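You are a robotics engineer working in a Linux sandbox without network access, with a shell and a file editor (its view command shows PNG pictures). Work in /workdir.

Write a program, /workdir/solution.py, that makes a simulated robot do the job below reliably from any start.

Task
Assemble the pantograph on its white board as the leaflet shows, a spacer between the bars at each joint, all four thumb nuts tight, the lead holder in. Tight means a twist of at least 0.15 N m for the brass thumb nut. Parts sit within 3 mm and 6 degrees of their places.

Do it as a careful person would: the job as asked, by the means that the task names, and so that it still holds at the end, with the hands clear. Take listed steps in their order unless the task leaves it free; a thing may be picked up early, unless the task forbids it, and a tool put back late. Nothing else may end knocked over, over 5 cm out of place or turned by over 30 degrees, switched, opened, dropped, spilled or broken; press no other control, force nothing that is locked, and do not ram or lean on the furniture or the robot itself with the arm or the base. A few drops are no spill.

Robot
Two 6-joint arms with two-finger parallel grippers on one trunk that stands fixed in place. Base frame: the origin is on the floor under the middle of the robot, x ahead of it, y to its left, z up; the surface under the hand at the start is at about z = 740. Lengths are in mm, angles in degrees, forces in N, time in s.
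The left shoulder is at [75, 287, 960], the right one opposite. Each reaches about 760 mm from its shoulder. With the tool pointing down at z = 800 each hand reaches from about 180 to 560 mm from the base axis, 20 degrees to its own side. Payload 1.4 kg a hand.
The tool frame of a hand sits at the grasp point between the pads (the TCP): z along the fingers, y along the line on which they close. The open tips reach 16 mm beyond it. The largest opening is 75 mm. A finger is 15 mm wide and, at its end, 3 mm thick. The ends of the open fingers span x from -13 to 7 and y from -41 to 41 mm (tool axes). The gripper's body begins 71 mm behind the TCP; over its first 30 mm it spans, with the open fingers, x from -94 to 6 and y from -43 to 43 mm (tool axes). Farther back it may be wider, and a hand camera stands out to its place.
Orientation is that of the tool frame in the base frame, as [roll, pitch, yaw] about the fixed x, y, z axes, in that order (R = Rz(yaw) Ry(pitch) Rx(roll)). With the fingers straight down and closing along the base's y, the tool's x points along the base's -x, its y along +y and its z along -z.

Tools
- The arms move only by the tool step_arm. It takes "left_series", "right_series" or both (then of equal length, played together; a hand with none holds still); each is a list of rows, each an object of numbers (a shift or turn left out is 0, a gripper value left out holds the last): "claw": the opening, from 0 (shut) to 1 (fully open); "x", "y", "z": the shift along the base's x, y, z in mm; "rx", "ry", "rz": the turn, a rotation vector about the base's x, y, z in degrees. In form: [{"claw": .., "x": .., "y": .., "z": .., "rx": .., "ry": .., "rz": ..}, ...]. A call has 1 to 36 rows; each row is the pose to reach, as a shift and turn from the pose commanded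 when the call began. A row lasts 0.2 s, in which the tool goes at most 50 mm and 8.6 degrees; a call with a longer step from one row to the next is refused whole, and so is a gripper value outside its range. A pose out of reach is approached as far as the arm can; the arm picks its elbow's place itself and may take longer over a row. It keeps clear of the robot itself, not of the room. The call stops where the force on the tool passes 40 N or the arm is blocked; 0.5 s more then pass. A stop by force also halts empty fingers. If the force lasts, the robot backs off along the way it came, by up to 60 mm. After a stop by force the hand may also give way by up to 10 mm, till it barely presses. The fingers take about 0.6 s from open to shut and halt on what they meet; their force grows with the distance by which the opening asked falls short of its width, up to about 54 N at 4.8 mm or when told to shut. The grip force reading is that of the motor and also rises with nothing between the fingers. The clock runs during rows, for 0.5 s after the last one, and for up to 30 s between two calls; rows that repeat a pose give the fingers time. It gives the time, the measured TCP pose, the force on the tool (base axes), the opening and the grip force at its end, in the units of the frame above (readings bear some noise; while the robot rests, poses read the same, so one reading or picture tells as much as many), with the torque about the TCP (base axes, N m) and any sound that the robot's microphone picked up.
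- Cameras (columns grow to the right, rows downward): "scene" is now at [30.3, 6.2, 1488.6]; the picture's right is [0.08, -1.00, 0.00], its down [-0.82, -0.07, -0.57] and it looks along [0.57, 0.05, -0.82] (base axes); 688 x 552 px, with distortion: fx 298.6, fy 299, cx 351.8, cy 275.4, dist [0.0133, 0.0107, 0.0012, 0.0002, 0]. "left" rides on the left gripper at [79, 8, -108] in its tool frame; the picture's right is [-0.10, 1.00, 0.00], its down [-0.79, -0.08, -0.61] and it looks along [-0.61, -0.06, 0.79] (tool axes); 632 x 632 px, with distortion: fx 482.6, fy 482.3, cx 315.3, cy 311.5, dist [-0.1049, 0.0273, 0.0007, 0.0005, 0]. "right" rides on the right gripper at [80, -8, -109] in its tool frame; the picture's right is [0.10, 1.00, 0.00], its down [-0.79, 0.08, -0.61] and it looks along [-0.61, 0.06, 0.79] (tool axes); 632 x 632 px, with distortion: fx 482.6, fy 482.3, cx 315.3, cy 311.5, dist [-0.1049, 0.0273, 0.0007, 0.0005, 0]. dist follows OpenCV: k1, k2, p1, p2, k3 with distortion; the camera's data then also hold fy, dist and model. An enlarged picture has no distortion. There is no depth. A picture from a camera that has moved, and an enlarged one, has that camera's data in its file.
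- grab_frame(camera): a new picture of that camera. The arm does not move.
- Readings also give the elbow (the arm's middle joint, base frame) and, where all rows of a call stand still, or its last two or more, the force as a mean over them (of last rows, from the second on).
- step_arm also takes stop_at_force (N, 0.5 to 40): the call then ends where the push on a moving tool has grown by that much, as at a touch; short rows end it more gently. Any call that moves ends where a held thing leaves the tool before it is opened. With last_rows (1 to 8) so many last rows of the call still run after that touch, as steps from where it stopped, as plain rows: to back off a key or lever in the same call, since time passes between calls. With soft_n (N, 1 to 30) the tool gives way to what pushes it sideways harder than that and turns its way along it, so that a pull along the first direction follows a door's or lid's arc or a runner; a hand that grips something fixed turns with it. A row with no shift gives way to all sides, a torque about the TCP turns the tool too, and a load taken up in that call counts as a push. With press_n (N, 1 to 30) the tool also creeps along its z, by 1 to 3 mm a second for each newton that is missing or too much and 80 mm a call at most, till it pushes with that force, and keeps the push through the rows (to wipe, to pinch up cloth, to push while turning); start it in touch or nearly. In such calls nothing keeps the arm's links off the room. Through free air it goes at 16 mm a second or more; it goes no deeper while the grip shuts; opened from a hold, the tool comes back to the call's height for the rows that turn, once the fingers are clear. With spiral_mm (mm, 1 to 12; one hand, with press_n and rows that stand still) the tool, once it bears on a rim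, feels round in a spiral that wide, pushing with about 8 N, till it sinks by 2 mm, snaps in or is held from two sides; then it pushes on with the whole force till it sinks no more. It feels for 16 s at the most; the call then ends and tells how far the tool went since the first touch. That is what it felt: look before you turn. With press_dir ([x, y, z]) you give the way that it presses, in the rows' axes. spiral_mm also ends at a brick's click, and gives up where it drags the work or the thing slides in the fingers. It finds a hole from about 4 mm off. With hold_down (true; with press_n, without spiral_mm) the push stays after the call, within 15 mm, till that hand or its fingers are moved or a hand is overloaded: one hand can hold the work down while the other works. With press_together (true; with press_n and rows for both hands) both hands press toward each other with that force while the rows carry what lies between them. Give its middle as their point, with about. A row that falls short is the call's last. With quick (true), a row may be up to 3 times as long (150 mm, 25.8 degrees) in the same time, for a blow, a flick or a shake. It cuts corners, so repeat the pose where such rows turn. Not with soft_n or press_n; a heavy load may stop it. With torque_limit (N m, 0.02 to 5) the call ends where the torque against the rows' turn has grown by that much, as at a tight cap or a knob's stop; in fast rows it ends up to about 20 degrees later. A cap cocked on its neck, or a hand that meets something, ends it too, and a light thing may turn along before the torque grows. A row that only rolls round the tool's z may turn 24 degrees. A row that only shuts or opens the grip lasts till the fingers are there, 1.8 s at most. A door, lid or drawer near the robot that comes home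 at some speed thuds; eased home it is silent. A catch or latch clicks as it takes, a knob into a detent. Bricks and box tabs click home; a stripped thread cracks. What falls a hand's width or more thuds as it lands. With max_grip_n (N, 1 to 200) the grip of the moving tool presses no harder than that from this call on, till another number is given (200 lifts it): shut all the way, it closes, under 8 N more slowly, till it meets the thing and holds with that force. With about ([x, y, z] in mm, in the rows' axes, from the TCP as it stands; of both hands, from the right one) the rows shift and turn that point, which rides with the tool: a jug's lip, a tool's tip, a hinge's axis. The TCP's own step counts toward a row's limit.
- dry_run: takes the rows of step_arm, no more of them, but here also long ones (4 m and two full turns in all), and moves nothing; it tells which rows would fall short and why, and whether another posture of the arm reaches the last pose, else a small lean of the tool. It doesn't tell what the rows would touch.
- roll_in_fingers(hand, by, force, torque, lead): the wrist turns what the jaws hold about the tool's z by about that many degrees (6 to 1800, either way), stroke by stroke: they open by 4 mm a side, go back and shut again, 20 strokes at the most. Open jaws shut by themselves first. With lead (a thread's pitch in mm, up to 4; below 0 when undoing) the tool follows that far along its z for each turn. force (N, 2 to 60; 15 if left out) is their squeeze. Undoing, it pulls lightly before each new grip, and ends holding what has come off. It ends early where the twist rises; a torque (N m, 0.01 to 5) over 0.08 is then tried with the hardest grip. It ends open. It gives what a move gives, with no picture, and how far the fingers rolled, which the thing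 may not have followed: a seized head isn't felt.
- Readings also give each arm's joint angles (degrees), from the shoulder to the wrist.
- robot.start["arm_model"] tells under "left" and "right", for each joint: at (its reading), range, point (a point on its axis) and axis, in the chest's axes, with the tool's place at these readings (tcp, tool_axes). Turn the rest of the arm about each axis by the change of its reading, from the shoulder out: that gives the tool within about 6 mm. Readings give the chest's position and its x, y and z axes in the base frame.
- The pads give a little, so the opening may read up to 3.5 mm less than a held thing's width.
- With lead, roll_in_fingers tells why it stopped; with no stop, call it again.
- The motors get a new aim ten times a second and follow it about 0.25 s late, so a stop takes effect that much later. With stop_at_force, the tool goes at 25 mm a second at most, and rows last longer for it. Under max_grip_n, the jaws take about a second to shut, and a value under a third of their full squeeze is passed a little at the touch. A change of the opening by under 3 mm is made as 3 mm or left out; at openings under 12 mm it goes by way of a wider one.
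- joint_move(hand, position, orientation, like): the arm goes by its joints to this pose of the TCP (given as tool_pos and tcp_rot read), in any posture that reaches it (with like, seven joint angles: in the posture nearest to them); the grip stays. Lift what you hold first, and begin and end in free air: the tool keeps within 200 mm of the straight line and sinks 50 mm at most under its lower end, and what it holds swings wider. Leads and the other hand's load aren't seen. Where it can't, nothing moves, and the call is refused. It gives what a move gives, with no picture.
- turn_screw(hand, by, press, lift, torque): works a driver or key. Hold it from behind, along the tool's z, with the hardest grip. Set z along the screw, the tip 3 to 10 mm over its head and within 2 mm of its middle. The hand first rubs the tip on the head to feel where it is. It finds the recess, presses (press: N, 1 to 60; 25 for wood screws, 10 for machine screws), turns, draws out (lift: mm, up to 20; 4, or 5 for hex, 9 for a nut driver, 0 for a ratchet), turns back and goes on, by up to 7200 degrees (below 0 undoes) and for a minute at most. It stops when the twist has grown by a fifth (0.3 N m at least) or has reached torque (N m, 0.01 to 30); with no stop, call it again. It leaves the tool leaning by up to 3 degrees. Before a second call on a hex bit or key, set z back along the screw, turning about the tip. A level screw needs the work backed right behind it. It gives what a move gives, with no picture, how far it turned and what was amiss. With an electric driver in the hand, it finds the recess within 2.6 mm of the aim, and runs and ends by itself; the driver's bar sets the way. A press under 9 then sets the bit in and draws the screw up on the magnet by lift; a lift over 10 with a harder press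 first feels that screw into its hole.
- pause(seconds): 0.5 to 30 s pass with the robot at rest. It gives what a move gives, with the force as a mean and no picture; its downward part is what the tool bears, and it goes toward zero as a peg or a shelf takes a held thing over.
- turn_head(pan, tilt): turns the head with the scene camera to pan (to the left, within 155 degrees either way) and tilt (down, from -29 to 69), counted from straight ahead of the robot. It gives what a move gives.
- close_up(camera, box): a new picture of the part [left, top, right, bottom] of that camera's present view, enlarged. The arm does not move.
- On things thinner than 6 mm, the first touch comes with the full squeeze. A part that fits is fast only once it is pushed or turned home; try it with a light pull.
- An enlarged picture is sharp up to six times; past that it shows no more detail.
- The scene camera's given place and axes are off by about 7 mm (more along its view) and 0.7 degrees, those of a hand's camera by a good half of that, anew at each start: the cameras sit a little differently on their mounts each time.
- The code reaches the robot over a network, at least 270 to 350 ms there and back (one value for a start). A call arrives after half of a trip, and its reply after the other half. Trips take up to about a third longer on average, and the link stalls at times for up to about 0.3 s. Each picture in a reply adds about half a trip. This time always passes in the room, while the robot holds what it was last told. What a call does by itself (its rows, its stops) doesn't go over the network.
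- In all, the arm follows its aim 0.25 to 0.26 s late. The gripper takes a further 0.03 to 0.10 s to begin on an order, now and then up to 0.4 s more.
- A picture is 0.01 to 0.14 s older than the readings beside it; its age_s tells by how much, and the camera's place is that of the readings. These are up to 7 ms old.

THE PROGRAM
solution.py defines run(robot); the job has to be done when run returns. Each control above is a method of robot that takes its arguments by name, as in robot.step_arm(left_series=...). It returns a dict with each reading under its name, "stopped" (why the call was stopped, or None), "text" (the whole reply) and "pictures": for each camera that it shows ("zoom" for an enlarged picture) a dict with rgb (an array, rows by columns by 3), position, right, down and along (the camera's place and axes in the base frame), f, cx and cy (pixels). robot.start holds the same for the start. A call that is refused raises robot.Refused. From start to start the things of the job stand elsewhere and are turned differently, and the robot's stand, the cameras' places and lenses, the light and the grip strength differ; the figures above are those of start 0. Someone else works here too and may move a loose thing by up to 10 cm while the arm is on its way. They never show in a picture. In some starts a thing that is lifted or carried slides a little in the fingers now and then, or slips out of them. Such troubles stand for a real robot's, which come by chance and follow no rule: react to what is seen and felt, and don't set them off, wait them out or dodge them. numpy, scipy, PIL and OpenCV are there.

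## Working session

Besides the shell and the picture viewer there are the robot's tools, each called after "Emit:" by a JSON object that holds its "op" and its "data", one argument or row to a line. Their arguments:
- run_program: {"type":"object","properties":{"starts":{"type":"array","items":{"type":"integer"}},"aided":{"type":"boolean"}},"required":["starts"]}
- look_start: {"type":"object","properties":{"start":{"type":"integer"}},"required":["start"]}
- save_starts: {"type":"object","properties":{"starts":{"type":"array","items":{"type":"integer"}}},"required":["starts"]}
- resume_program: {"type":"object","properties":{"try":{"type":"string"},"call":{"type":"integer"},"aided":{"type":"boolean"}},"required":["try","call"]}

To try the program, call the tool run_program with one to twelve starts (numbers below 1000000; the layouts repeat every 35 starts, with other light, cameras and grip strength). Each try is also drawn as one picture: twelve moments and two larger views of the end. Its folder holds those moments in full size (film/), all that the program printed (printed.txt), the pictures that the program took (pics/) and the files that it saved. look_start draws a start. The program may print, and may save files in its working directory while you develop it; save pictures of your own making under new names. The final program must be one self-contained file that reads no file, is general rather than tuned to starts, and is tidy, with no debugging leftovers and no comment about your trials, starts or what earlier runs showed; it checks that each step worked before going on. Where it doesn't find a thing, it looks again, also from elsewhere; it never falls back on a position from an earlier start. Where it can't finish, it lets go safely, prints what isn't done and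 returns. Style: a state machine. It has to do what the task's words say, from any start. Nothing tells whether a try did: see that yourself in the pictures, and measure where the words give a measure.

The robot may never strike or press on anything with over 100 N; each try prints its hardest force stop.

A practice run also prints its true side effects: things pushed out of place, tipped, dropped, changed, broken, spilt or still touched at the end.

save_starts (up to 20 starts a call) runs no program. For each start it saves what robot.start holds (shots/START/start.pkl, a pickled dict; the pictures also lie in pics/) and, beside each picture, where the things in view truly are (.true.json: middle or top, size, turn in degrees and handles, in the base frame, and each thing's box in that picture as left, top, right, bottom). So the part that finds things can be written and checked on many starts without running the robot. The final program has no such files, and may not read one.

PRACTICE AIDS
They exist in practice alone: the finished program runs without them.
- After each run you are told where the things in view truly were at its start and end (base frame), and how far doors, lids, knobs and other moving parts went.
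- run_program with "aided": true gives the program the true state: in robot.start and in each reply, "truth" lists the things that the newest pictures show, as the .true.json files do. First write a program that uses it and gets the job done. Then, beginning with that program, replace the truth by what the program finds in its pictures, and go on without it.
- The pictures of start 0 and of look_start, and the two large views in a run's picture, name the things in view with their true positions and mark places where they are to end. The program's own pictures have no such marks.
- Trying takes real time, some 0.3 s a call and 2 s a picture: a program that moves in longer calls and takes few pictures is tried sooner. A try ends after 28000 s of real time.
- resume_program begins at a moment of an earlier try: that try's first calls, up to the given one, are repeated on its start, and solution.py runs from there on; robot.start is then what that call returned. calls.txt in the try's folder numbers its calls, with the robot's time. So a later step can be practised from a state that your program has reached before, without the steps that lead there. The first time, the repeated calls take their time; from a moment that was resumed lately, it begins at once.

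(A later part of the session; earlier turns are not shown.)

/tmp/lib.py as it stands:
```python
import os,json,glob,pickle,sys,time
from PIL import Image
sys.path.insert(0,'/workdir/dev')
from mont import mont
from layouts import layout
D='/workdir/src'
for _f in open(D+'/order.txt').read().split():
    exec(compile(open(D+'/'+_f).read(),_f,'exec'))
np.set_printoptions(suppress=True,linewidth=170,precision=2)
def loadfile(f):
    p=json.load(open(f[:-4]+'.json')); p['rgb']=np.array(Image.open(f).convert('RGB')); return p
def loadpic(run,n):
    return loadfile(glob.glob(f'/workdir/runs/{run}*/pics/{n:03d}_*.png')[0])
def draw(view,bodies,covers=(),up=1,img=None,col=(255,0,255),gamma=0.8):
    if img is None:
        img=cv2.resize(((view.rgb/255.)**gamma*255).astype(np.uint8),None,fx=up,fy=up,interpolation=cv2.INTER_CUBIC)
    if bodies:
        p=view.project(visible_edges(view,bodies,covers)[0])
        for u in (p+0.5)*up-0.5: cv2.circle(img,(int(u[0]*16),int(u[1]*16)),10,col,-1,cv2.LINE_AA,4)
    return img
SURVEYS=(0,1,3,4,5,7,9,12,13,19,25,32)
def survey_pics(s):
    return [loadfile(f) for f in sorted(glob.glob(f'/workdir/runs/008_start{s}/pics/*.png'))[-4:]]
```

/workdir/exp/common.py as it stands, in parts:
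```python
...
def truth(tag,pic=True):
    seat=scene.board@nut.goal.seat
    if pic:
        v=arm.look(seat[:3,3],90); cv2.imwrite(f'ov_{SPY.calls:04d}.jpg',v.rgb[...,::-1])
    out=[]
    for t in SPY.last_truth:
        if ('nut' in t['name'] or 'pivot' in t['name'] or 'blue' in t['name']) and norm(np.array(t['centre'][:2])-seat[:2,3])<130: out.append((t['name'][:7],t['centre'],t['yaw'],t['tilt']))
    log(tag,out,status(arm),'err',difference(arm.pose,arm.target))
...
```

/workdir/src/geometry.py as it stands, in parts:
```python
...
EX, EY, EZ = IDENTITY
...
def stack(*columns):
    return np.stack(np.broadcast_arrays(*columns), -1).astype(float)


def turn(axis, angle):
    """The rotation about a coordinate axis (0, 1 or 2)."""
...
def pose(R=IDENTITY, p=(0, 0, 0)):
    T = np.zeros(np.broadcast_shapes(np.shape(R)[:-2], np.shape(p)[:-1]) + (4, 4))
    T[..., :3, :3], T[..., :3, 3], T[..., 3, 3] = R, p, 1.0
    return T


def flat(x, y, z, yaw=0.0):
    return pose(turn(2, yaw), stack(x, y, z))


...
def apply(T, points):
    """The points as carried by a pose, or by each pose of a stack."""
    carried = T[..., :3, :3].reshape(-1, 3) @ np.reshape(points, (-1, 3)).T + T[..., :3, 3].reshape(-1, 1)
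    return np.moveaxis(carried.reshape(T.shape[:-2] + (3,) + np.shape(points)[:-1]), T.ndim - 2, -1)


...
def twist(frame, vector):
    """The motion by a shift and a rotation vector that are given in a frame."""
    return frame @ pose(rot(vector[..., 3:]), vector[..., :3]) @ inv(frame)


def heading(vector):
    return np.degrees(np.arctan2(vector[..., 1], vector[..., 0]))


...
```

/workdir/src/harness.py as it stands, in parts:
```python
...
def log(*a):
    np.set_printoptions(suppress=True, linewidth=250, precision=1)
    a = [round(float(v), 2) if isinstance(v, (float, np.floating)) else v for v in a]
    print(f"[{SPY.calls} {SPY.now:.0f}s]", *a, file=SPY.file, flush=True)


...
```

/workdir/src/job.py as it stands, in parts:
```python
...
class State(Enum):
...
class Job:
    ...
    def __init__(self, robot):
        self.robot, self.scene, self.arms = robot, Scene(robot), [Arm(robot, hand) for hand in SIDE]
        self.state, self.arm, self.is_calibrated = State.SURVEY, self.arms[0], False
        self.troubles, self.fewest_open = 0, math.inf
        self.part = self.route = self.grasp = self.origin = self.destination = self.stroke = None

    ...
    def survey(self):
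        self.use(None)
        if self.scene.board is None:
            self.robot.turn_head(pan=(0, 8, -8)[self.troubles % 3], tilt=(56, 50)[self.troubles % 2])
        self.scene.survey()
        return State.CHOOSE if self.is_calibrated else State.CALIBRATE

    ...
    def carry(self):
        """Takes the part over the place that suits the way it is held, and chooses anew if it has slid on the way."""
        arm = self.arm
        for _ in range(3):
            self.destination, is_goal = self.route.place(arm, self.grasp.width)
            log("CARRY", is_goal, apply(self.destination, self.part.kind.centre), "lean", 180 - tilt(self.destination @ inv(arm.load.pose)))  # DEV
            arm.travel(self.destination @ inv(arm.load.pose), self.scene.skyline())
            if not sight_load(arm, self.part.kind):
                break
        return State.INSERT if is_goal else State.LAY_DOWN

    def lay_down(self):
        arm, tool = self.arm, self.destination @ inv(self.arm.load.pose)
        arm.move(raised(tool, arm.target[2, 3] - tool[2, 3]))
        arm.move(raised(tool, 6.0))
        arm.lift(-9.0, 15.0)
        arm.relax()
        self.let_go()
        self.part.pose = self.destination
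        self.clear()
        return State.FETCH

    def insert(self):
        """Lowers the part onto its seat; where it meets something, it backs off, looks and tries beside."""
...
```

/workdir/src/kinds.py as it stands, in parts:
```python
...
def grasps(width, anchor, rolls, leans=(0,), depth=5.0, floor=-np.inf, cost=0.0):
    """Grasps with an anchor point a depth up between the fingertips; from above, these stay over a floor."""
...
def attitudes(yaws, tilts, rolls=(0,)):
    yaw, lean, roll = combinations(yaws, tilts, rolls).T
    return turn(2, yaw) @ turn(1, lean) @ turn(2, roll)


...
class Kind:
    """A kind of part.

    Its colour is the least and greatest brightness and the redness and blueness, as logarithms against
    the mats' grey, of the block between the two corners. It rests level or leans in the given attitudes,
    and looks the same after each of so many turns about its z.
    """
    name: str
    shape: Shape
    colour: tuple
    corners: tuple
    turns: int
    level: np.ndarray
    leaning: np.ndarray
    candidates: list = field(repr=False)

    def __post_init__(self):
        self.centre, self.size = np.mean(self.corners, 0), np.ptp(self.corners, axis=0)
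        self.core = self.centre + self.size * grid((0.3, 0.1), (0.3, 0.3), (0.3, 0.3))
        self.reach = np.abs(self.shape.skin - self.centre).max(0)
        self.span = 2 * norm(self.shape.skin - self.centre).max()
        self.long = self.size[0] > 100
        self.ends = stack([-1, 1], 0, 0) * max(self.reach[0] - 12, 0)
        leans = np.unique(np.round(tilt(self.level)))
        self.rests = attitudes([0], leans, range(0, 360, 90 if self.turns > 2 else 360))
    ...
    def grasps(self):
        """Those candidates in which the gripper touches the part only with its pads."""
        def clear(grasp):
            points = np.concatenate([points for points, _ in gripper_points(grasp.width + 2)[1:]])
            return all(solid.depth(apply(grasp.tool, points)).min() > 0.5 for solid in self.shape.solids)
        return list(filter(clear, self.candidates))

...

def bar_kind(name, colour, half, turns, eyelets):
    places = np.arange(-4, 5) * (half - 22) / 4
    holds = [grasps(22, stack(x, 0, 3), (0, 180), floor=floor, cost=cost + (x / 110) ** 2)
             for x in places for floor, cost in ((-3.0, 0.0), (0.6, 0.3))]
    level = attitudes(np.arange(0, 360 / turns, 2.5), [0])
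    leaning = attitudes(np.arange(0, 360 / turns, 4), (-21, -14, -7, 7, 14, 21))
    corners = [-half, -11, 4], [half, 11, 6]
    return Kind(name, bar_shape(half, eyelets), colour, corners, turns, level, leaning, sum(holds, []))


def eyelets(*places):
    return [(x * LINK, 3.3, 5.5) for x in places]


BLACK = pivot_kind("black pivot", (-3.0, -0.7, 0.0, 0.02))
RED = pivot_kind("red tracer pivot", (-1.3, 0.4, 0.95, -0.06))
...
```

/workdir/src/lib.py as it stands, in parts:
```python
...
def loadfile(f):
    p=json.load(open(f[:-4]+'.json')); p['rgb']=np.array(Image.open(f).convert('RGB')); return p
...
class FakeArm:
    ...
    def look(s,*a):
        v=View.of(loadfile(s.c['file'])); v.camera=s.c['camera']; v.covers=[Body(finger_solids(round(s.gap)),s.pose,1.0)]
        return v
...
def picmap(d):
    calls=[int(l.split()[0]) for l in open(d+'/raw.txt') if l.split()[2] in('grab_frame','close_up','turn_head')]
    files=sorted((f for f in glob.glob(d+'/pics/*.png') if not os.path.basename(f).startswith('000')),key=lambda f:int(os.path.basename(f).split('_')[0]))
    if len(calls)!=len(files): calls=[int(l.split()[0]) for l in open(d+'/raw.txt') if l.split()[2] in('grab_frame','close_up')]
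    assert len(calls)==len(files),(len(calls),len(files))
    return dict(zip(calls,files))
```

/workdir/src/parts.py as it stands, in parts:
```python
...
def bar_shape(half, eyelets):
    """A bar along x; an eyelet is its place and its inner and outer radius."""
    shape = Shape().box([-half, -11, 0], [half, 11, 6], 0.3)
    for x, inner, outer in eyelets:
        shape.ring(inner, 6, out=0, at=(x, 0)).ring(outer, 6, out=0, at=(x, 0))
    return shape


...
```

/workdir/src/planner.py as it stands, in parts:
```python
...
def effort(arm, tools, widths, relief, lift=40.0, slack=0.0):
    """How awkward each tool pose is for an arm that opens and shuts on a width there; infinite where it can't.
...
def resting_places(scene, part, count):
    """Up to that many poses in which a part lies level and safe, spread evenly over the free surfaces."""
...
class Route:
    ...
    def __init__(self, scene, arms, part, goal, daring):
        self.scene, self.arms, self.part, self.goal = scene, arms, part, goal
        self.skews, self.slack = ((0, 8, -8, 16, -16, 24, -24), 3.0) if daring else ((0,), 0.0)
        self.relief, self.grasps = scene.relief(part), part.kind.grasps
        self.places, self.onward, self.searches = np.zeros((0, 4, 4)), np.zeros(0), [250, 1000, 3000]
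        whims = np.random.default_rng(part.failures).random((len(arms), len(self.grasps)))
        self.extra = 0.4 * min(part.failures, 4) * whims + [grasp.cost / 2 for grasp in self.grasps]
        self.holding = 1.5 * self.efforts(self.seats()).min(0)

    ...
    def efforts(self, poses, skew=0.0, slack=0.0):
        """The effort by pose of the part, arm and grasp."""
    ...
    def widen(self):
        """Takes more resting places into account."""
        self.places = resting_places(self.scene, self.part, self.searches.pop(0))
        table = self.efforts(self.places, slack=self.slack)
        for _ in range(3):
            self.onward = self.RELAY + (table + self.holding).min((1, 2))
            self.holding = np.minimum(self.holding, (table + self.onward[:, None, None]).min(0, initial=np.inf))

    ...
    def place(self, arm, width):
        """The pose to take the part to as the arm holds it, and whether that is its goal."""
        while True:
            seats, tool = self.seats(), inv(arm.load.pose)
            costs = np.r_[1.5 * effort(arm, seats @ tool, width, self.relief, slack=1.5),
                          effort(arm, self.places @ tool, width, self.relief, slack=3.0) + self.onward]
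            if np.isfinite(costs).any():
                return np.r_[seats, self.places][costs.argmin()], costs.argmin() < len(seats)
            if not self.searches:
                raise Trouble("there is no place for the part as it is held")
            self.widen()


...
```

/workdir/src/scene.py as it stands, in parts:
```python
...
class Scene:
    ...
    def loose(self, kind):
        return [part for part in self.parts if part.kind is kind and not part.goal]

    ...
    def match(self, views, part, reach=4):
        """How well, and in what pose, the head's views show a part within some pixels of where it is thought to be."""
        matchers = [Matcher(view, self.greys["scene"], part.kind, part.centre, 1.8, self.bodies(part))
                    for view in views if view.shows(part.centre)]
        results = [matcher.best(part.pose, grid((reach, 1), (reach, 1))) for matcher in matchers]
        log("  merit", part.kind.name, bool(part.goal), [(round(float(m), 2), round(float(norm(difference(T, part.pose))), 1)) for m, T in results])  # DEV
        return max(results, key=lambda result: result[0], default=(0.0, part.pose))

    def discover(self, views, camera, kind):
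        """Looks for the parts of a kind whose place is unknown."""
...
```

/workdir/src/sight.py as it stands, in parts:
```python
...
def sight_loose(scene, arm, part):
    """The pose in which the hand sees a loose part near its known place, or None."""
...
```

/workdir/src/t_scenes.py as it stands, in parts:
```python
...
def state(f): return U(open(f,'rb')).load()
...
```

View /tmp/m.png

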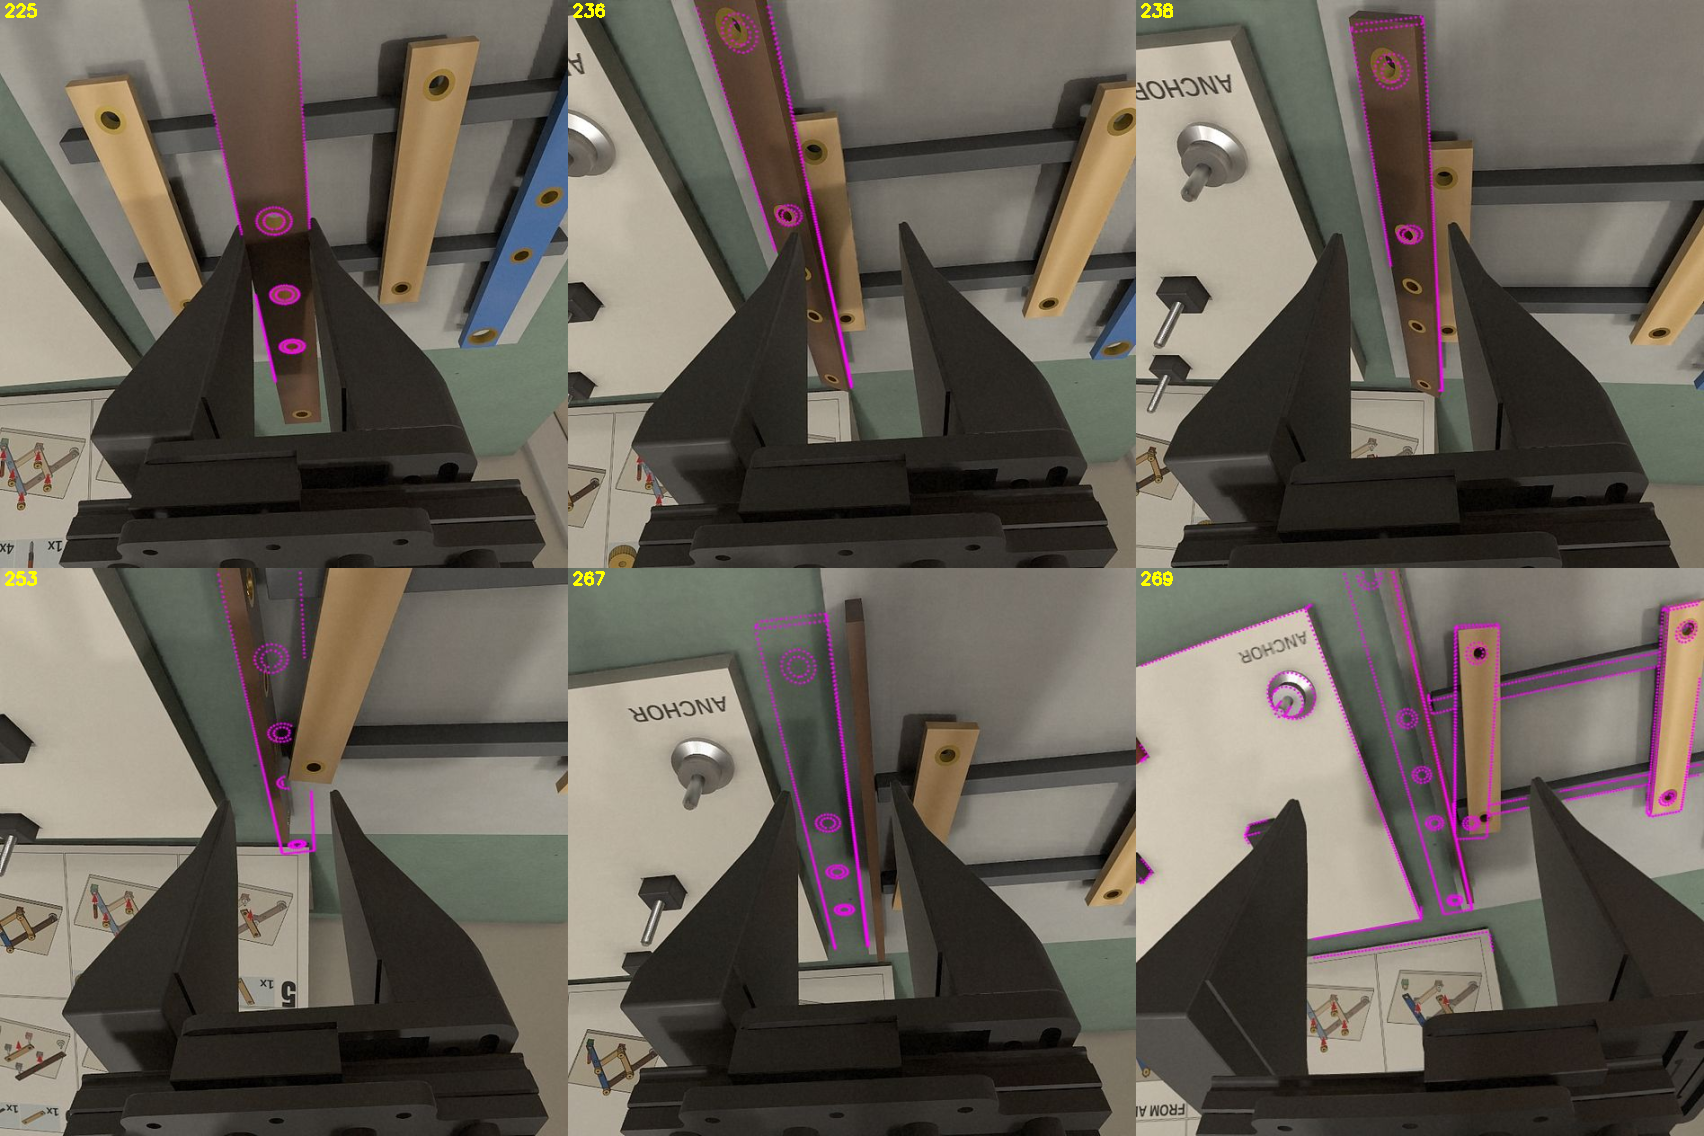

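```bash
cd /workdir; cat > /tmp/slips.py <<'E'
import glob,re
for d in sorted(glob.glob('/workdir/runs/0[23][0-9]_start*')):
    try: L=open(d+'/log.txt').read().split('\n')
    except: continue
    if int(d.split('/')[-1][:3])<25: continue
    goal=None
    for i,l in enumerate(L):
        if '] FETCH' in l: goal=l[l.index('FETCH')+6:l.index(' cost')]
        if 'left the tool' in l:
            st=[x for x in L[:i] if '== ' in x][-1].split()[3]
            k=goal.split(' in ')[0].split(' on ')[0].split(' from ')[0]
            nxt=[x for x in L[i:] if 'loose '+k in x][:1]
            print(d.split('/')[-1],l.split(']')[0],st,k,'->',nxt[0][nxt[0].index('truth'):] if nxt and 'truth' in nxt[0] else nxt)
E
python3 /tmp/slips.py; for s in 151 167; do grep -n -E "TROUBLE|TEXT" runs/036_start$s/log.txt | cut -c1-200; done
```

```text
025_start84 [225 682s FETCH black pivot -> []
025_start91 [352 691s FETCH spacer -> truth [427.0, -291.0, 759.0] tilt 0 yaw -84.0 d [-3.2 -0.9 -0.6] mytilt 0.0
025_start91 [529 1100s CARRY thumb nut -> truth [546.0, 90.0, 790.0] tilt 0 yaw -102.0 d [-122.3 -182.7  -32.3] mytilt 0.1
025_start96 [366 722s FETCH long blue bar -> truth [465.0, 489.0, 764.0] tilt 0 yaw 15.0 d [1.2 0.5 0.5] mytilt 0.1
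031_start24 [381 692s CARRY long blue bar -> truth [454.0, 510.0, 764.0] tilt 7 yaw -22.0 d [ 4.6 -7.1  0.7] mytilt 0.2
036_start156 [150 306s FETCH black pivot -> truth [614.0, -287.0, 772.0] tilt 0 yaw 46.0 d [ 1.3  2.  -1.4] mytilt 0.1
036_start158 [226 448s CARRY long brown bar -> truth [511.0, 251.0, 768.0] tilt 23 yaw 0.0 d [ 3.1 -0.5 -3.2] mytilt 6.8
036_start165 [503 930s FETCH long blue bar -> truth [422.0, 450.0, 752.0] tilt 0 yaw 111.0 d [ 1.1 -1.2  0.3] mytilt 0.2
59:[35 110s] TROUBLE CALIBRATE the left camera did not find the board often enough
251:[199 400s] TROUBLE FETCH the fingers missed the black pivot
283:[211 432s] TROUBLE FETCH the fingers missed the black pivot
```

```bash
cd /workdir; cat src/st_check.py; python3 src/st_check.py 036 2>&1 | tail -30; grep -h "merit.*True" runs/036_start*/log.txt | sed 's/.*merit//' | awk '{print}' | sort | awk 'NR%6==0' | head -40
```

```text
"""Replays all checks of mounted parts: support, offset, colour."""
import sys,re; sys.path.insert(0,'/workdir/src')
import lib
from lib import *
from t_scenes import state
np.set_printoptions(precision=1)
class R:
    def close_up(s,**k): return {'pictures':{'zoom':s.pic}}
rows=[]; lib.sight_board=lambda s,a:s.board
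for d in sorted(sum((glob.glob(f'/workdir/runs/{a}') for a in sys.argv[1:]),[])):
    pics=picmap(d); L=open(d+'/log.txt').read()
    for f in sorted(glob.glob(d+'/state_*_CHECK.pkl')):
        c=int(f.split('_')[-2]); job=state(f); arm=job.arm; arm.robot=R(); part=job.part if hasattr(job,'part') and job.part else job.route.part; sc=job.scene
        arm.robot.pic=loadfile(pics[c+1]); got=[]
        lib.log=lambda *a: got.append(a)
        seen=sight_mounted(sc,arm,part)
        view=arm.look(part.centre,50); T=part.pose if seen is None else seen
        pts=apply(T,part.kind.core); ok=view.shows(pts)&~hidden(pts,view.eye,[*sc.bodies(part),*view.covers])
        like=part.kind.likeness(sample(view.rgb,view.project(pts[ok])),sc.greys[arm.hand]).mean() if ok.any() else -1
        m=[a for a in got if a[0]=='mounted'][0]; miss=apply(T,part.kind.ends)-apply(part.pose,part.kind.ends)
        tr=re.search(r'\[%d \d+s\] mounted.*truth \[\S+, \S+, (\S+)\] tilt (\d+)'%(c+1),L)
        rows.append((d[-11:],c,part.kind.name,round(m[3],2),m[4],round(norm(miss[:,:2]).max(),1),round(miss[np.abs(miss[:,2]).argmax(),2],1),round(float(like),2),int(ok.sum()),round(180-tilt(arm.pose)),tr and tr[1],tr and tr[2]))
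pickle.dump(rows,open(f'/tmp/check_{sys.argv[1][:3]}.pkl','wb'))
 black pivot True [(0.77, 0.6)]
 black pivot True [(0.8, 1.4), (0.8, 1.4)]
 black pivot True [(0.81, 1.4), (0.8, 1.4)]
 black pivot True [(0.82, 1.4), (0.81, 1.4)]
 black pivot True [(0.83, 0.8), (0.84, 0.6)]
 black pivot True [(0.83, 2.2)]
 black pivot True [(0.84, 1.4)]
 black pivot True [(0.85, 0.8), (0.85, 0.7)]
 black pivot True [(0.86, 1.4), (0.87, 1.4)]
 black pivot True [(0.9, 0.9), (0.89, 0.9)]
 green pencil socket True [(0.76, 0.7), (0.77, 0.0)]
 green pencil socket True [(0.77, 0.6), (0.78, 0.6)]
 green pencil socket True [(0.77, 0.8), (0.77, 0.8)]
 green pencil socket True [(0.78, 0.8), (0.8, 0.8)]
 green pencil socket True [(0.79, 0.9), (0.79, 0.9)]
 red tracer pivot True [(0.83, 0.6)]
 red tracer pivot True [(0.84, 0.6)]
 red tracer pivot True [(0.85, 0.7)]
 red tracer pivot True [(0.87, 0.6)]
```

```bash
cd /workdir; cat > /tmp/chk.py <<'E'
import glob,re,collections,numpy as np,sys
by=collections.defaultdict(list); boards=[]
for d in sorted(glob.glob(f'/workdir/runs/{sys.argv[1]}_start*')):
    st=None;n=0
    for l in open(d+'/log.txt'):
        m=re.match(r'\[(\d+) (\d+)s\] (.*)',l)
        if not m: continue
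        r=m[3]
        if r.startswith('=='): st=r.split()[1]; n=0
        if r.startswith('board') and st in('CHECK','TIGHTEN') and '[' in r: boards.append((float(r.split(']')[1].split()[0]),d[-3:],m[1]))
        if r.startswith('mounted'):
            n+=1
            k=r[8:r.index('[')].strip(); v=np.array(re.search(r'\[(.*?)\]',r)[1].split(),float); s=float(r.split(']')[1].split()[0])
            by[st,k].append((s,np.hypot(*v[:2]),abs(v[2]),n,d[-3:],m[1]))
for k,v in by.items():
    a=np.array([x[:4] for x in v]); print(k,len(v),'support min/5/50',np.percentile(a[:,0],[0,5,50]).round(2),'lat max',a[:,1].max().round(1),'z max',a[:,2].max(),'second looks',[(x[4],x[5]) for x in v if x[3]>1])
print(sorted(boards)[:8])
E
python3 /tmp/chk.py 036; sed -n '/^\[186 /,/^\[235 /p' runs/036_start167/log.txt | grep -v -E "seen|merit|mat |board" | cut -c1-240
```

```text
('CHECK', 'green pencil socket') 12 support min/5/50 [0.82 0.82 0.88] lat max 0.4 z max 0.4 second looks []
('CHECK', 'red tracer pivot') 12 support min/5/50 [0.63 0.65 0.76] lat max 0.4 z max 0.2 second looks []
('CHECK', 'black pivot') 36 support min/5/50 [0.58 0.64 0.76] lat max 2.9 z max 2.2 second looks []
('CHECK', 'long brown bar') 11 support min/5/50 [0.93 0.94 0.97] lat max 0.7 z max 0.2 second looks []
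('CHECK', 'short pale bar') 23 support min/5/50 [0.91 0.95 0.97] lat max 0.8 z max 0.3 second looks []
('CHECK', 'spacer') 44 support min/5/50 [0.88 0.9  0.95] lat max 1.7 z max 0.6 second looks []
('CHECK', 'long blue bar') 11 support min/5/50 [0.93 0.94 0.96] lat max 0.6 z max 0.4 second looks []
('CHECK', 'thumb nut') 44 support min/5/50 [0.67 0.81 0.9 ] lat max 2.2 z max 1.2 second looks []
('TIGHTEN', 'thumb nut') 44 support min/5/50 [0.66 0.78 0.89] lat max 1.5 z max 2.0 second looks []
('CHECK', 'lead holder') 11 support min/5/50 [0.7  0.73 0.84] lat max 0.8 z max 0.7 second looks []
[(0.75, '153', '560'), (0.77, '105', '509'), (0.77, '157', '655'), (0.77, '165', '299'), (0.77, '165', '480'), (0.77, '167', '313'), (0.79, '151', '371'), (0.79, '151', '399')]
```

```bash
cd /workdir; sed -n 235,330p runs/036_start167/log.txt | grep -v -E "seen|merit|mat |board" | cut -c1-240; grep -n "mounted black" runs/036_start*/log.txt | awk -F'[][]' '{split($4,a," "); if (sqrt(a[1]^2+a[2]^2)>1.5) print}' | cut -c1-220
```

```text
[183 366s]   line (0, 0) 6.0 [[-0.2, 0.0, -0.1], [-0.2, 0.0, -0.1]] [-0.2  0.1 -0. ]
[184 369s]   step 0.0 over 0.14 off [-0.   1.8  0.1 -0.2  0.1 -0. ] F[-0.1, 0.3, 0.4] T[-0.05, 0.02, 0.0] gap 4.0
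[185 370s]   pressed [ 0.2  2.1 -0.6 -0.2  0.1 -0. ] F[-0.1, -0.3, 1.3] T[-0.04, -0.01, 0.01] gap 4.0
[188 374s] == CHECK real 669 cpu 58
[190 376s]     search 1.0 0.87 694 [ 0.2  0.3  1.6 -0.1 -0.   0.1]
[191 376s]     search 1.0 0.89 176 [ 0.3  0.2 -0.  -0.2  0.2 -0. ]
[191 376s] mounted black pivot [ 0.3  0.2 -0.  -0.2  0.2 -0. ] 0.89 176 truth [480.0, 157.0, 773.0] tilt 0 yaw -84.0 d [0.9 0.8 0.5] mytilt 0.3
[191 376s] == CHOOSE real 676 cpu 58
[191 376s] == FETCH real 677 cpu 60
[191 376s] FETCH black pivot in the right pocket right cost 14.31 at [ 672.8 -102.7  750. ] lean 40.07 width 20 skew 24 slack 3.0 roll -0.0 margin 21.29
[192 385s]   viewpoint 0.0 0.0 0.0 372 372 402
[194 392s]     search 1.0 0.81 376 [ 0.1  2.9 -2.5  0.   0.  -3.6]
[194 392s] loose black pivot [ 0.1  2.9 -2.5  0.   0.  -3.6] 0.81 376 truth [685.0, -121.0, 750.0] tilt 90 yaw -118.0 d [ 1.4  6.5 -2.5] mytilt 89.9
[196 396s]    settle [-0.2  0.1  1.4 -0.  -0.1  0.1]
[198 399s] gripped 23.6 [-0.5 -0.   0.2 -0.   0.   0.1]
[199 400s] TROUBLE FETCH the fingers missed the black pivot
[199 400s] == RECOVER real 703 cpu 61
[199 400s] == SURVEY real 703 cpu 61
[205 408s] == CHOOSE real 727 cpu 65
[205 408s] == FETCH real 729 cpu 68
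[205 408s] FETCH black pivot in the right pocket right cost 14.84 at [ 672.5 -105.   750. ] lean 44.08 width 20 skew 24 slack 3.0 roll -0.0 margin 31.81
[205 408s]   viewpoint 0.0 0.0 0.0 366 366 401
[207 424s]     search 1.0 0.79 364 [ 0.2  3.3 -1.6  0.  -0.   2.1]
[207 424s] loose black pivot [ 0.2  3.3 -1.6  0.  -0.   2.1] 0.79 364 truth [685.0, -122.0, 750.0] tilt 90 yaw -116.0 d [ 3.1  1.4 -1.6] mytilt 89.9
[210 430s] gripped 23.8 [-0.1  1.1  0.8  0.  -0.1 -0.1]
[211 432s] TROUBLE FETCH the fingers missed the black pivot
[211 432s] == RECOVER real 747 cpu 68
[211 432s] == SURVEY real 747 cpu 68
[217 440s] == CHOOSE real 763 cpu 70
[217 440s] == FETCH real 765 cpu 72
[217 440s] FETCH black pivot in the right pocket right cost 17.71 at [ 675.4 -103.5  748.4] lean 43.98 width 47.0 skew -24 slack 3.0 roll -0.0 margin 19.94
[217 440s]   viewpoint 0.0 0.0 0.0 340 340 429
[219 453s]     search 1.0 0.89 354 [-2.   0.4 -0.5  0.1 -0.1  0.1]
[219 453s] loose black pivot [-2.   0.4 -0.5  0.1 -0.1  0.1] 0.89 354 truth [685.0, -122.0, 750.0] tilt 90 yaw -116.0 d [ 1.7  2.9 -2. ] mytilt 89.8
[221 457s]    settle [-0.3  0.1  2.   0.1  0.1  0.1]
[223 460s] gripped 45.9 [ 0.6  0.1 -0.1  0.1  0.   0.1]
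[225 462s]     search 1.0 0.19 314 [-0.7  0.  -0.5  0.   0.  -0. ]
[225 462s]     search 0.75 0.33 241 [-2.2 -1.   0.5  1.  14.  -2.5]
[225 462s]     search 0.5 0.79 362 [ -0.1  -1.5  -2.6 -14.8   1.  -15.1]
[225 462s] load black pivot [ -0.1  -1.5  -2.6 -14.8   1.  -15.1] 0.79 362 truth [686.0, -125.0, 835.0] tilt 90 yaw -117.0 d [ 1.   3.1 -0.6] mytilt 90.3
[225 462s] == CARRY real 787 cpu 75
[225 462s] CARRY False [ 530.1 -170.6  759. ] lean 44.98
[227 470s]     search 1.0 0.86 361 [ 0.1  0.  -0.  -0.   0.1 -0. ]
[227 470s] load black pivot [ 0.1  0.  -0.  -0.   0.1 -0. ] 0.86 361 truth [518.0, -193.0, 814.0] tilt 90 yaw 142.0 d [0.9 3.2 0.6] mytilt 89.9
[227 470s] == LAY_DOWN real 797 cpu 75
[233 481s] == FETCH real 809 cpu 75
[233 481s] FETCH black pivot in the right pocket right cost 7.12 at [ 530.1 -170.6  759. ] lean 48.0 width 6 skew 0 slack 3.0 roll 0.0 margin 51.84
[233 481s]   viewpoint 0.0 0.0 0.0 378 378 448
[235 486s]     search 1.0 0.92 377 [-1.7  1.1 -0.9 -0.   0.1  2.4]
[235 486s] loose black pivot [-1.7  1.1 -0.9 -0.   0.1  2.4] 0.92 377 truth [520.0, -192.0, 759.0] tilt 90 yaw 142.0 d [ 2.4  0.8 -0.9] mytilt 90.1
[237 490s]    settle [-0.1  0.8  1.9 -0.2  0.  -0.1]
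[239 493s] gripped 4.1 [-0.6 -0.1 -0.1  0.3  0.2  0.2]
runs/036_start151/log.txt:320:[233 529s] mounted black pivot [ 1.7 -1.1 -2.   0.8  1.  -0. ] 0.84 335 truth [534.0, 25.0, 773.0] tilt 0 yaw -5.0 d [ 2.6 -1.  -1.5] mytilt 1.3
runs/036_start158/log.txt:174:[135 278s] mounted black pivot [ 1.5  1.3 -0.8 -1.3  2.  -0.6] 0.76 338 truth [623.0, 52.0, 773.0] tilt 0 yaw 91.0 d [ 2.2  3.3 -0.3] mytilt 2.4
runs/036_start161/log.txt:173:[135 279s] mounted black pivot [ 2.4  1.6 -1.9 -1.4  2.1  0.1] 0.83 333 truth [546.0, 90.0, 773.0] tilt 0 yaw 90.0 d [ 3.2  2.2 -1.4] mytilt 2.6
runs/036_start161/log.txt:207:[159 321s] mounted black pivot [ 1.4  2.5 -2.2 -1.6  1.3 -0.4] 0.82 335 truth [456.0, 151.0, 773.0] tilt 0 yaw 91.0 d [ 1.9  3.2 -1.7] mytilt 2.1
```

```bash
cd /workdir; grep -h -H "] loose .* bar" runs/0{27,31,36}_start*/log.txt | awk -F']' '{split($3,a," "); print a[1], $0}' | sort -n | cut -c1-230 | head -24; grep -h "] loose .* bar" runs/0{27,31,36}_start*/log.txt | wc -l; cat src/t_scenes.py; cat src/t_survey.py
```

```text
0.32 runs/031_start24/log.txt:[391 710s] loose long blue bar [ 6.8 -7.4  0.6 -0.  -0.  -2.1] 0.32 551 truth [454.0, 510.0, 764.0] tilt 7 yaw -22.0 d [ 4.6 -7.1  0.7] mytilt 0.2
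0.32 runs/031_start24/log.txt:[546 923s] loose long blue bar [ 8.9 -7.2  0.7 -0.  -0.1 -2.3] 0.32 559 truth [454.0, 510.0, 764.0] tilt 7 yaw -22.0 d [ 6.3 -7.6  0.8] mytilt 0.2
0.49 runs/036_start158/log.txt:[277 608s] loose long brown bar [-2.5 -4.1 -0.5 -0.   0.  -0.1] 0.49 498 truth [502.0, 245.0, 760.0] tilt 90 yaw 0.0 d [-17.9 -13.6  16. ] mytilt 0.1
0.54 runs/036_start158/log.txt:[267 571s] loose long brown bar [-0.  -9.8  0.1 -0.  -0.  -0. ] 0.54 596 truth [502.0, 245.0, 760.0] tilt 90 yaw 0.0 d [ -5.7 -19.3  17.1] mytilt 0.1
0.54 runs/036_start158/log.txt:[352 816s] loose long brown bar [ 5.9 -9.   0.3 -0.   0.  -0.1] 0.54 525 truth [502.0, 245.0, 760.0] tilt 90 yaw 0.0 d [  6.7 -14.2   4.3] mytilt 0.1
0.56 runs/036_start158/log.txt:[253 531s] loose long brown bar [ 6.4 -1.2  0.5 -1.7  0.1 -0.1] 0.56 326 truth [502.0, 241.0, 760.0] tilt 90 yaw 0.0 d [17.7  6.9  5.4] mytilt 7.5
0.65 runs/031_start24/log.txt:[395 721s] loose long blue bar [-1.   1.3  0.1  0.   0.  -2.5] 0.65 458 truth [454.0, 510.0, 764.0] tilt 7 yaw -22.0 d [-1.8  1.6 -0.3] mytilt 0.1
0.74 runs/036_start158/log.txt:[236 479s] loose long brown bar [ 5.2  0.6 -5.3 -6.1 -2.9  0.3] 0.74 446 truth [511.0, 251.0, 768.0] tilt 23 yaw 0.0 d [ 3.1 -0.5 -3.2] mytilt 6.8
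0.75 runs/031_start24/log.txt:[556 941s] loose long blue bar [ 0.1  1.   0.1 -0.  -0.  -4.6] 0.75 358 truth [454.0, 510.0, 764.0] tilt 7 yaw -22.0 d [-2.6  0.6  0.1] mytilt 0.2
0.78 runs/036_start158/log.txt:[238 484s] loose long brown bar [-0.8 -1.4  0.1  0.3  2.6 -0.6] 0.78 341 truth [511.0, 251.0, 768.0] tilt 23 yaw 0.0 d [ 2.3 -1.9 -3.1] mytilt 5.8
0.8 runs/036_start105/log.txt:[462 841s] loose long blue bar [ 0.6  0.7 -0.4 -0.   0.1 -0.1] 0.8 669 truth [553.0, 493.0, 764.0] tilt 0 yaw 0.0 d [-2.3  1.7 -0.3] mytilt 0.1
0.81 runs/031_start30/log.txt:[403 802s] loose long blue bar [ 1.7 -0.3  0.6 -0.   0.  -0.1] 0.81 466 truth [503.0, 493.0, 764.0] tilt 0 yaw 0.0 d [3.1 1.7 0.7] mytilt 0.1
0.83 runs/027_start97/log.txt:[594 1054s] loose long blue bar [ 1.7 -0.5  1.2 -0.  -0.1 -0.1] 0.83 669 truth [503.0, 493.0, 764.0] tilt 0 yaw 0.0 d [2.2 1.2 1.3] mytilt 0.1
0.85 runs/027_start88/log.txt:[413 773s] loose long blue bar [-0.4  1.6  0.3 -0.   0.   0.4] 0.85 495 truth [361.0, 55.0, 743.0] tilt 0 yaw -99.0 d [-0.5  0.9  0.3] mytilt 0.1
0.88 runs/036_start151/log.txt:[465 905s] loose long blue bar [-0.1 -0.3 -0.1  0.  -0.1 -0. ] 0.88 526 truth [459.0, 375.0, 752.0] tilt 0 yaw -84.0 d [-0.5  0.8 -0.2] mytilt 0.1
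0.89 runs/031_start29/log.txt:[390 721s] loose long blue bar [-1.7  2.  -0.1 -0.  -0.   0.2] 0.89 459 truth [387.0, 465.0, 752.0] tilt 0 yaw -64.0 d [-0.8  1.  -0.1] mytilt 0.0
0.89 runs/036_start156/log.txt:[440 806s] loose long blue bar [ 1.2  0.5  0.2 -0.  -0.   0.2] 0.89 505 truth [362.0, 1.0, 743.0] tilt 0 yaw -98.0 d [1.4 2.3 0.2] mytilt 0.0
0.9 runs/027_start79/log.txt:[242 507s] loose long brown bar [ 0.5 -0.4  0.5 -0.   0.  -0.2] 0.9 501 truth [553.0, 275.0, 764.0] tilt 0 yaw 0.0 d [ 0.6 -0.3  0.5] mytilt 0.1
0.9 runs/027_start83/log.txt:[423 811s] loose long blue bar [-0.  -0.3  0.1 -0.  -0.   0.1] 0.9 529 truth [442.0, 464.0, 752.0] tilt 0 yaw -64.0 d [-0.2  0.8  0.1] mytilt 0.0
0.9 runs/036_start140/log.txt:[244 502s] loose long brown bar [ 0.1  1.4 -0.2  0.  -0.1 -0.3] 0.9 494 truth [553.0, 375.0, 764.0] tilt 0 yaw 0.0 d [-2.6 -1.1 -0.2] mytilt 0.1
0.9 runs/036_start149/log.txt:[457 887s] loose long blue bar [-1.4 -3.9 -0.9 -0.  -0.1  0.4] 0.9 664 truth [429.0, 290.0, 752.0] tilt 0 yaw -96.0 d [-1.7  1.8 -0.9] mytilt 0.1
0.9 runs/036_start153/log.txt:[486 870s] loose long blue bar [ 1.6  0.4 -0.2  0.  -0.1 -0.1] 0.9 525 truth [442.0, 463.0, 752.0] tilt 0 yaw -64.0 d [-0.2 -0.9 -0.2] mytilt 0.1
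0.91 runs/027_start79/log.txt:[452 863s] loose long blue bar [-3.9  2.2 -1.6 -0.2  0.   0.4] 0.91 551 truth [426.0, 289.0, 752.0] tilt 0 yaw -95.0 d [-1.6  3.  -1.6] mytilt 0.2
0.91 runs/036_start105/log.txt:[481 882s] loose long blue bar [ 2.  -1.3 -0.7  0.  -0.1  0.3] 0.91 508 truth [413.0, 103.0, 743.0] tilt 0 yaw -98.0 d [-1.1 -2.1 -0.7] mytilt 0.1
178
"""Dumps /tmp/scene{layout}.pkl from the CALIBRATE checkpoints of runs, and compares with the truth."""
import sys; sys.path.insert(0,'/workdir/src')
import lib
from lib import *
from t_plan import NAMES
class U(pickle.Unpickler):
    def persistent_load(s,key): return None if key=='SPY' else eval(key,vars(lib))
    def find_class(s,m,n): return getattr(lib,n) if hasattr(lib,n) and not m.startswith(('numpy','builtins')) else super().find_class(m,n)
def state(f): return U(open(f,'rb')).load()
if __name__=='__main__':
  for d in sorted(glob.glob(f'/workdir/runs/{sys.argv[1]}*')):
    n=int(d.split('start')[1])%35; sc=state(sorted(glob.glob(d+'/state_*CALIBRATE.pkl'))[0]).scene
    pickle.dump((sc.board,[sc.mats[RACK],sc.mats[STANDS]],sc.leaflet,sc.front,[p.pose for p in sc.parts]),open(f'/tmp/scene{n}.pkl','wb'))
    L=layout(n); b=[t for t in L if t['name']=='pantograph board'][0]; off=np.r_[np.array(b['centre'][:2])-sc.board[:2,3],0]; out=[]
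    for t in L:
        k=NAMES.get(t['name'])
        if k is None: continue
        s=k.shape.skin; c=(s.min(0)+s.max(0))/2
        ps=[p for p in sc.parts if p.kind is k and p.pose is not None]
        p=min(ps,key=lambda p:norm(apply(p.pose,c)+off-t['centre'])); e=apply(p.pose,c)+off-t['centre']
        if norm(e)>4 or t['tilt']>3 or tilt(p.pose)>3: out.append(f"{t['name'][:5]}{np.round(e)} tilt {t['tilt']}/{tilt(p.pose):.0f} hd {heading(p.pose[:3,2]):.0f}")
    print(n,'off',off[:2].round(),'missing',[p.kind.name for p in sc.missing()],*out)
import sys; sys.path.insert(0,'/workdir/src')
import lib
from lib import *
from t_plan import NAMES
class Fake:
    def __init__(s,d):
        s.p=[loadfile(f) for f in sorted(glob.glob(d+'/pics/*.png')) if 'scene' in f or 'zoom' in f]
        k=max(i for i,p in enumerate(s.p[:4]) if 'dist' in p and p['f']<400); s.p=s.p[k:k+5]; s.k=0
        if '008_' in d: s.p=[s.p[i] for i in (0,1,2,3,1)]
    def grab_frame(s,camera): s.k=0; return {'pictures':{'scene':s.p[0]}}
    def close_up(s,camera,box): s.k+=1; return {'pictures':{'zoom':s.p[s.k]}}
def survey(d):
    sc=Scene(Fake(d)); sc.survey(); return sc
if __name__=='__main__':
  for d in sorted(sum((glob.glob('/workdir/runs/'+a) for a in sys.argv[1:]),[])):
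    n=int(d.split('start')[1])%35; t=time.process_time(); sc=survey(d); t=time.process_time()-t
    pickle.dump((sc.board,[sc.mats[RACK],sc.mats[STANDS]],sc.leaflet,sc.front,[p.pose for p in sc.parts]),open(f'/tmp/scene{n}.pkl','wb'))
    L=layout(n); b=[t for t in L if t['name']=='pantograph board'][0]; toT=flat(*b['centre'][:2],BOARD_TOP,b['yaw']+90)@inv(sc.board); out=[]
    for th in L:
        k=NAMES.get(th['name'])
        if k is None: continue
        s=k.shape.skin; c=(s.min(0)+s.max(0))/2
        ps=[p for p in sc.parts if p.kind is k and p.pose is not None]
        if not ps: continue
        p=min(ps,key=lambda p:norm(apply(toT@p.pose,c)-th['centre'])); e=apply(toT@p.pose,c)-th['centre']
        if norm(e)>5 or abs(th['tilt']-tilt(p.pose))>4: out.append(f"{th['name'][:5]}{np.round(e)} tilt {th['tilt']}/{tilt(p.pose):.0f}")
    print(n,f'cpu {t:.0f}','missing',[p.kind.name for p in sc.missing()],*out,flush=True)
```

```bash
cd /workdir; python3 - <<'E'
p='src/kinds.py'; s=open(p).read()
old=s[s.index("def bar_kind("):s.index("def eyelets(")]
new='''def bar_kind(name, colour, half, turns, eyelets):
    """A bar is held by its edges. One that stands on edge is held by its faces and let go aslant, to fall flat."""
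    places, yaws = np.arange(-4, 5) * (half - 22) / 4, np.arange(0, 360 / turns, 4)
    by_edges = [grasps(22, stack(x, 0, 3), (0, 180), floor=floor, cost=cost + (x / 110) ** 2)
                for x in places for floor, cost in ((-3.0, 0.0), (0.6, 0.3))]
    by_faces = [replace(hold, tool=pose(turn(0, roll), 3 * EZ) @ hold.tool) for x in places[2:-2] for roll in (-90, 90)
                for hold in grasps(6, stack(x, 0, 7), (0, 180), cost=(x / 110) ** 2)]
    level = attitudes(np.arange(0, 360 / turns, 2.5), [0])
    leaning = np.r_[attitudes(yaws, (-21, -14, -7, 7, 14, 21)), attitudes(yaws, (-90, -55, -25, 25, 55, 90), [90])]
    releases = [pose(), *(twist(pose(p=-11 * side * EY), stack(0, 0, 0, 60 * side, 0, 0)) for side in (1, -1))]
    return Kind(name, bar_shape(half, eyelets), colour, ([-half, -11, 4], [half, 11, 6]), turns, level, leaning,
                sum(by_edges, by_faces), releases)


'''
s=s.replace(old,new)
s=s.replace('''    the mats' grey, of the block between the two corners. It rests level or leans in the given attitudes,
    and looks the same after each of so many turns about its z.
''','''    the mats' grey, of the block between the two corners. It rests level or leans in the given attitudes,
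    and looks the same after each of so many turns about its z. The releases are the poses, relative to
    a resting place, in which it may be let go so as to end there.
''')
s=s.replace('''    candidates: list = field(repr=False)
''','''    candidates: list = field(repr=False)
    releases: list = (pose(),)
''')
open(p,'w').write(s)

p='src/planner.py'; s=open(p).read()
s=s.replace('''        self.places, self.onward, self.searches = np.zeros((0, 4, 4)), np.zeros(0), [250, 1000, 3000]
''','''        self.places = self.releases = np.zeros((0, 4, 4))
        self.onward, self.searches = np.zeros(0), [250, 1000, 3000]
''')
s=s.replace('''        self.places = resting_places(self.scene, self.part, self.searches.pop(0))
        table = self.efforts(self.places, slack=self.slack)
        for _ in range(3):
            self.onward = self.RELAY + (table + self.holding).min((1, 2))
''','''        places, ways = resting_places(self.scene, self.part, self.searches.pop(0)), self.part.kind.releases
        self.places, self.releases = np.tile(places, (len(ways), 1, 1)), np.concatenate([places @ T for T in ways])
        table = self.efforts(self.releases, slack=self.slack)
        for _ in range(3):
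            self.onward = np.tile(self.RELAY + (table[:len(places)] + self.holding).min((1, 2)), len(ways))
''')
s=s.replace('''        """The pose to take the part to as the arm holds it, and whether that is its goal."""''','''        """The pose to take the part to as the arm holds it, and its resting place unless that is its goal."""''')
s=s.replace('''effort(arm, self.places @ tool, width, self.relief, slack=3.0) + self.onward]
            if np.isfinite(costs).any():
                return np.r_[seats, self.places][costs.argmin()], costs.argmin() < len(seats)
''','''effort(arm, self.releases @ tool, width, self.relief, slack=3.0) + self.onward]
            if np.isfinite(costs).any():
                return [*((seat, None) for seat in seats), *zip(self.releases, self.places)][costs.argmin()]
''')
open(p,'w').write(s)

p='src/job.py'; s=open(p).read()
s=s.replace("self.part = self.route = self.grasp = self.origin = self.destination = self.stroke = None","self.part = self.route = self.grasp = self.origin = self.destination = self.rest = self.stroke = None")
s=s.replace("self.destination, is_goal = self.route.place(arm, self.grasp.width)","self.destination, self.rest = self.route.place(arm, self.grasp.width)")
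s=s.replace('log("CARRY", is_goal,','log("CARRY", self.rest is None,')
s=s.replace("return State.INSERT if is_goal else State.LAY_DOWN","return State.INSERT if self.rest is None else State.LAY_DOWN")
s=s.replace("        self.part.pose = self.destination\n","        self.part.pose = self.rest\n")
open(p,'w').write(s)
E
cat > src/t_bar.py <<'E'
"""Replays surveys and close looks at a dropped bar."""
import sys,re; sys.path.insert(0,'/workdir/src')
import lib
from lib import *
from t_scenes import state
np.set_printoptions(precision=1)
class R:
    def __init__(s,pics,c): s.p=pics; s.c=c
    def nxt(s):
        s.c=min(k for k in s.p if k>s.c); return loadfile(s.p[s.c])
    def close_up(s,**k): return {'pictures':{'zoom':s.nxt()}}
    def grab_frame(s,camera): return {'pictures':{camera:s.nxt()}}
def att(T): return f"at {apply(T,[0,0,3])} yaw {heading(T[:3,0]):.0f} pitch {np.degrees(np.arcsin(T[2,0])):.0f} roll {np.degrees(np.arctan2(T[2,1],T[2,2])):.0f}"
def before(d,c): return [f for f in sorted(glob.glob(d+'/state_*.pkl')) if int(f.split('_')[-2])<c]
def lg(*a):
    if a[0] in ('    search',) or a[0]=='  seen' and 'bar' in a[1] and a[2]>0.45: print('     ',*[round(float(v),2) if isinstance(v,(float,np.floating)) else v for v in a])
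lib.log=lg
if __name__=='__main__':
  mode=sys.argv[1]; d=glob.glob('/workdir/runs/'+sys.argv[2])[0]; pics=picmap(d); L=open(d+'/log.txt').read()
  for c in map(int,sys.argv[3:]):
    t=time.process_time()
    if mode=='survey':
        job=state([f for f in before(d,c) if 'SURVEY' in f][-1]); sc=job.scene; sc.robot=R(pics,c-6); sc.survey()
        print(c,f'cpu {time.process_time()-t:.0f}',*[f"\n   {p.kind.name} {p.pose is not None and att(p.pose)}" for p in sc.parts if p.kind.long and not p.goal])
        continue
    job=state([f for f in before(d,c) if 'FETCH' in f][-1]); sc=job.scene; part=job.part
    hand=re.findall(r'\[(\d+) \d+s\] FETCH .* (left|right) cost',L); hand=[h for k,h in hand if int(k)<c][-1]
    arm=[a for a in job.arms if a.hand==hand][0]; arm.robot=R(pics,c-1); arm.gap=34 if mode=='loose' else 75
    if mode=='loose':
        print(c,'believed',att(part.pose)); T=sight_loose(sc,arm,part)
    else:
        part.pose=None; sc.discover([arm.look()],hand,part.kind); T=part.pose
    m=re.search(r'\[%d \d+s\] loose.*(truth.*) d '%c,L)
    print(c,f'cpu {time.process_time()-t:.0f}',T is not None and att(T),m and m[1])
E
python3 src/t_bar.py survey 036_start158 234 251 265 275 > /tmp/a.txt 2>&1 & python3 src/t_bar.py hand 036_start158 269 279 334 336; wait; cat /tmp/a.txt
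```

```text
Traceback (most recent call last):
  File "/workdir/src/t_bar.py", line 23, in <module>
    job=state([f for f in before(d,c) if 'SURVEY' in f][-1]); sc=job.scene; sc.robot=R(pics,c-6); sc.survey()
                          ~~~~~~^^^^^
  File "/workdir/src/t_bar.py", line 14, in before
    def before(d,c): return [f for f in sorted(glob.glob(d+'/state_*.pkl')) if int(f.split('_')[-2])<c]
                                                                               ~~~^^^^^^^^^^^^^^^^^^
ValueError: invalid literal for int() with base 10: 'LAY'Traceback (most recent call last):
  File "/workdir/src/t_bar.py", line 26, in <module>
    job=state([f for f in before(d,c) if 'FETCH' in f][-1]); sc=job.scene; part=job.part
                          ~~~~~~^^^^^
  File "/workdir/src/t_bar.py", line 14, in before
    def before(d,c): return [f for f in sorted(glob.glob(d+'/state_*.pkl')) if int(f.split('_')[-2])<c]
                                                                               ~~~^^^^^^^^^^^^^^^^^^
ValueError: invalid literal for int() with base 10: 'LAY'
```

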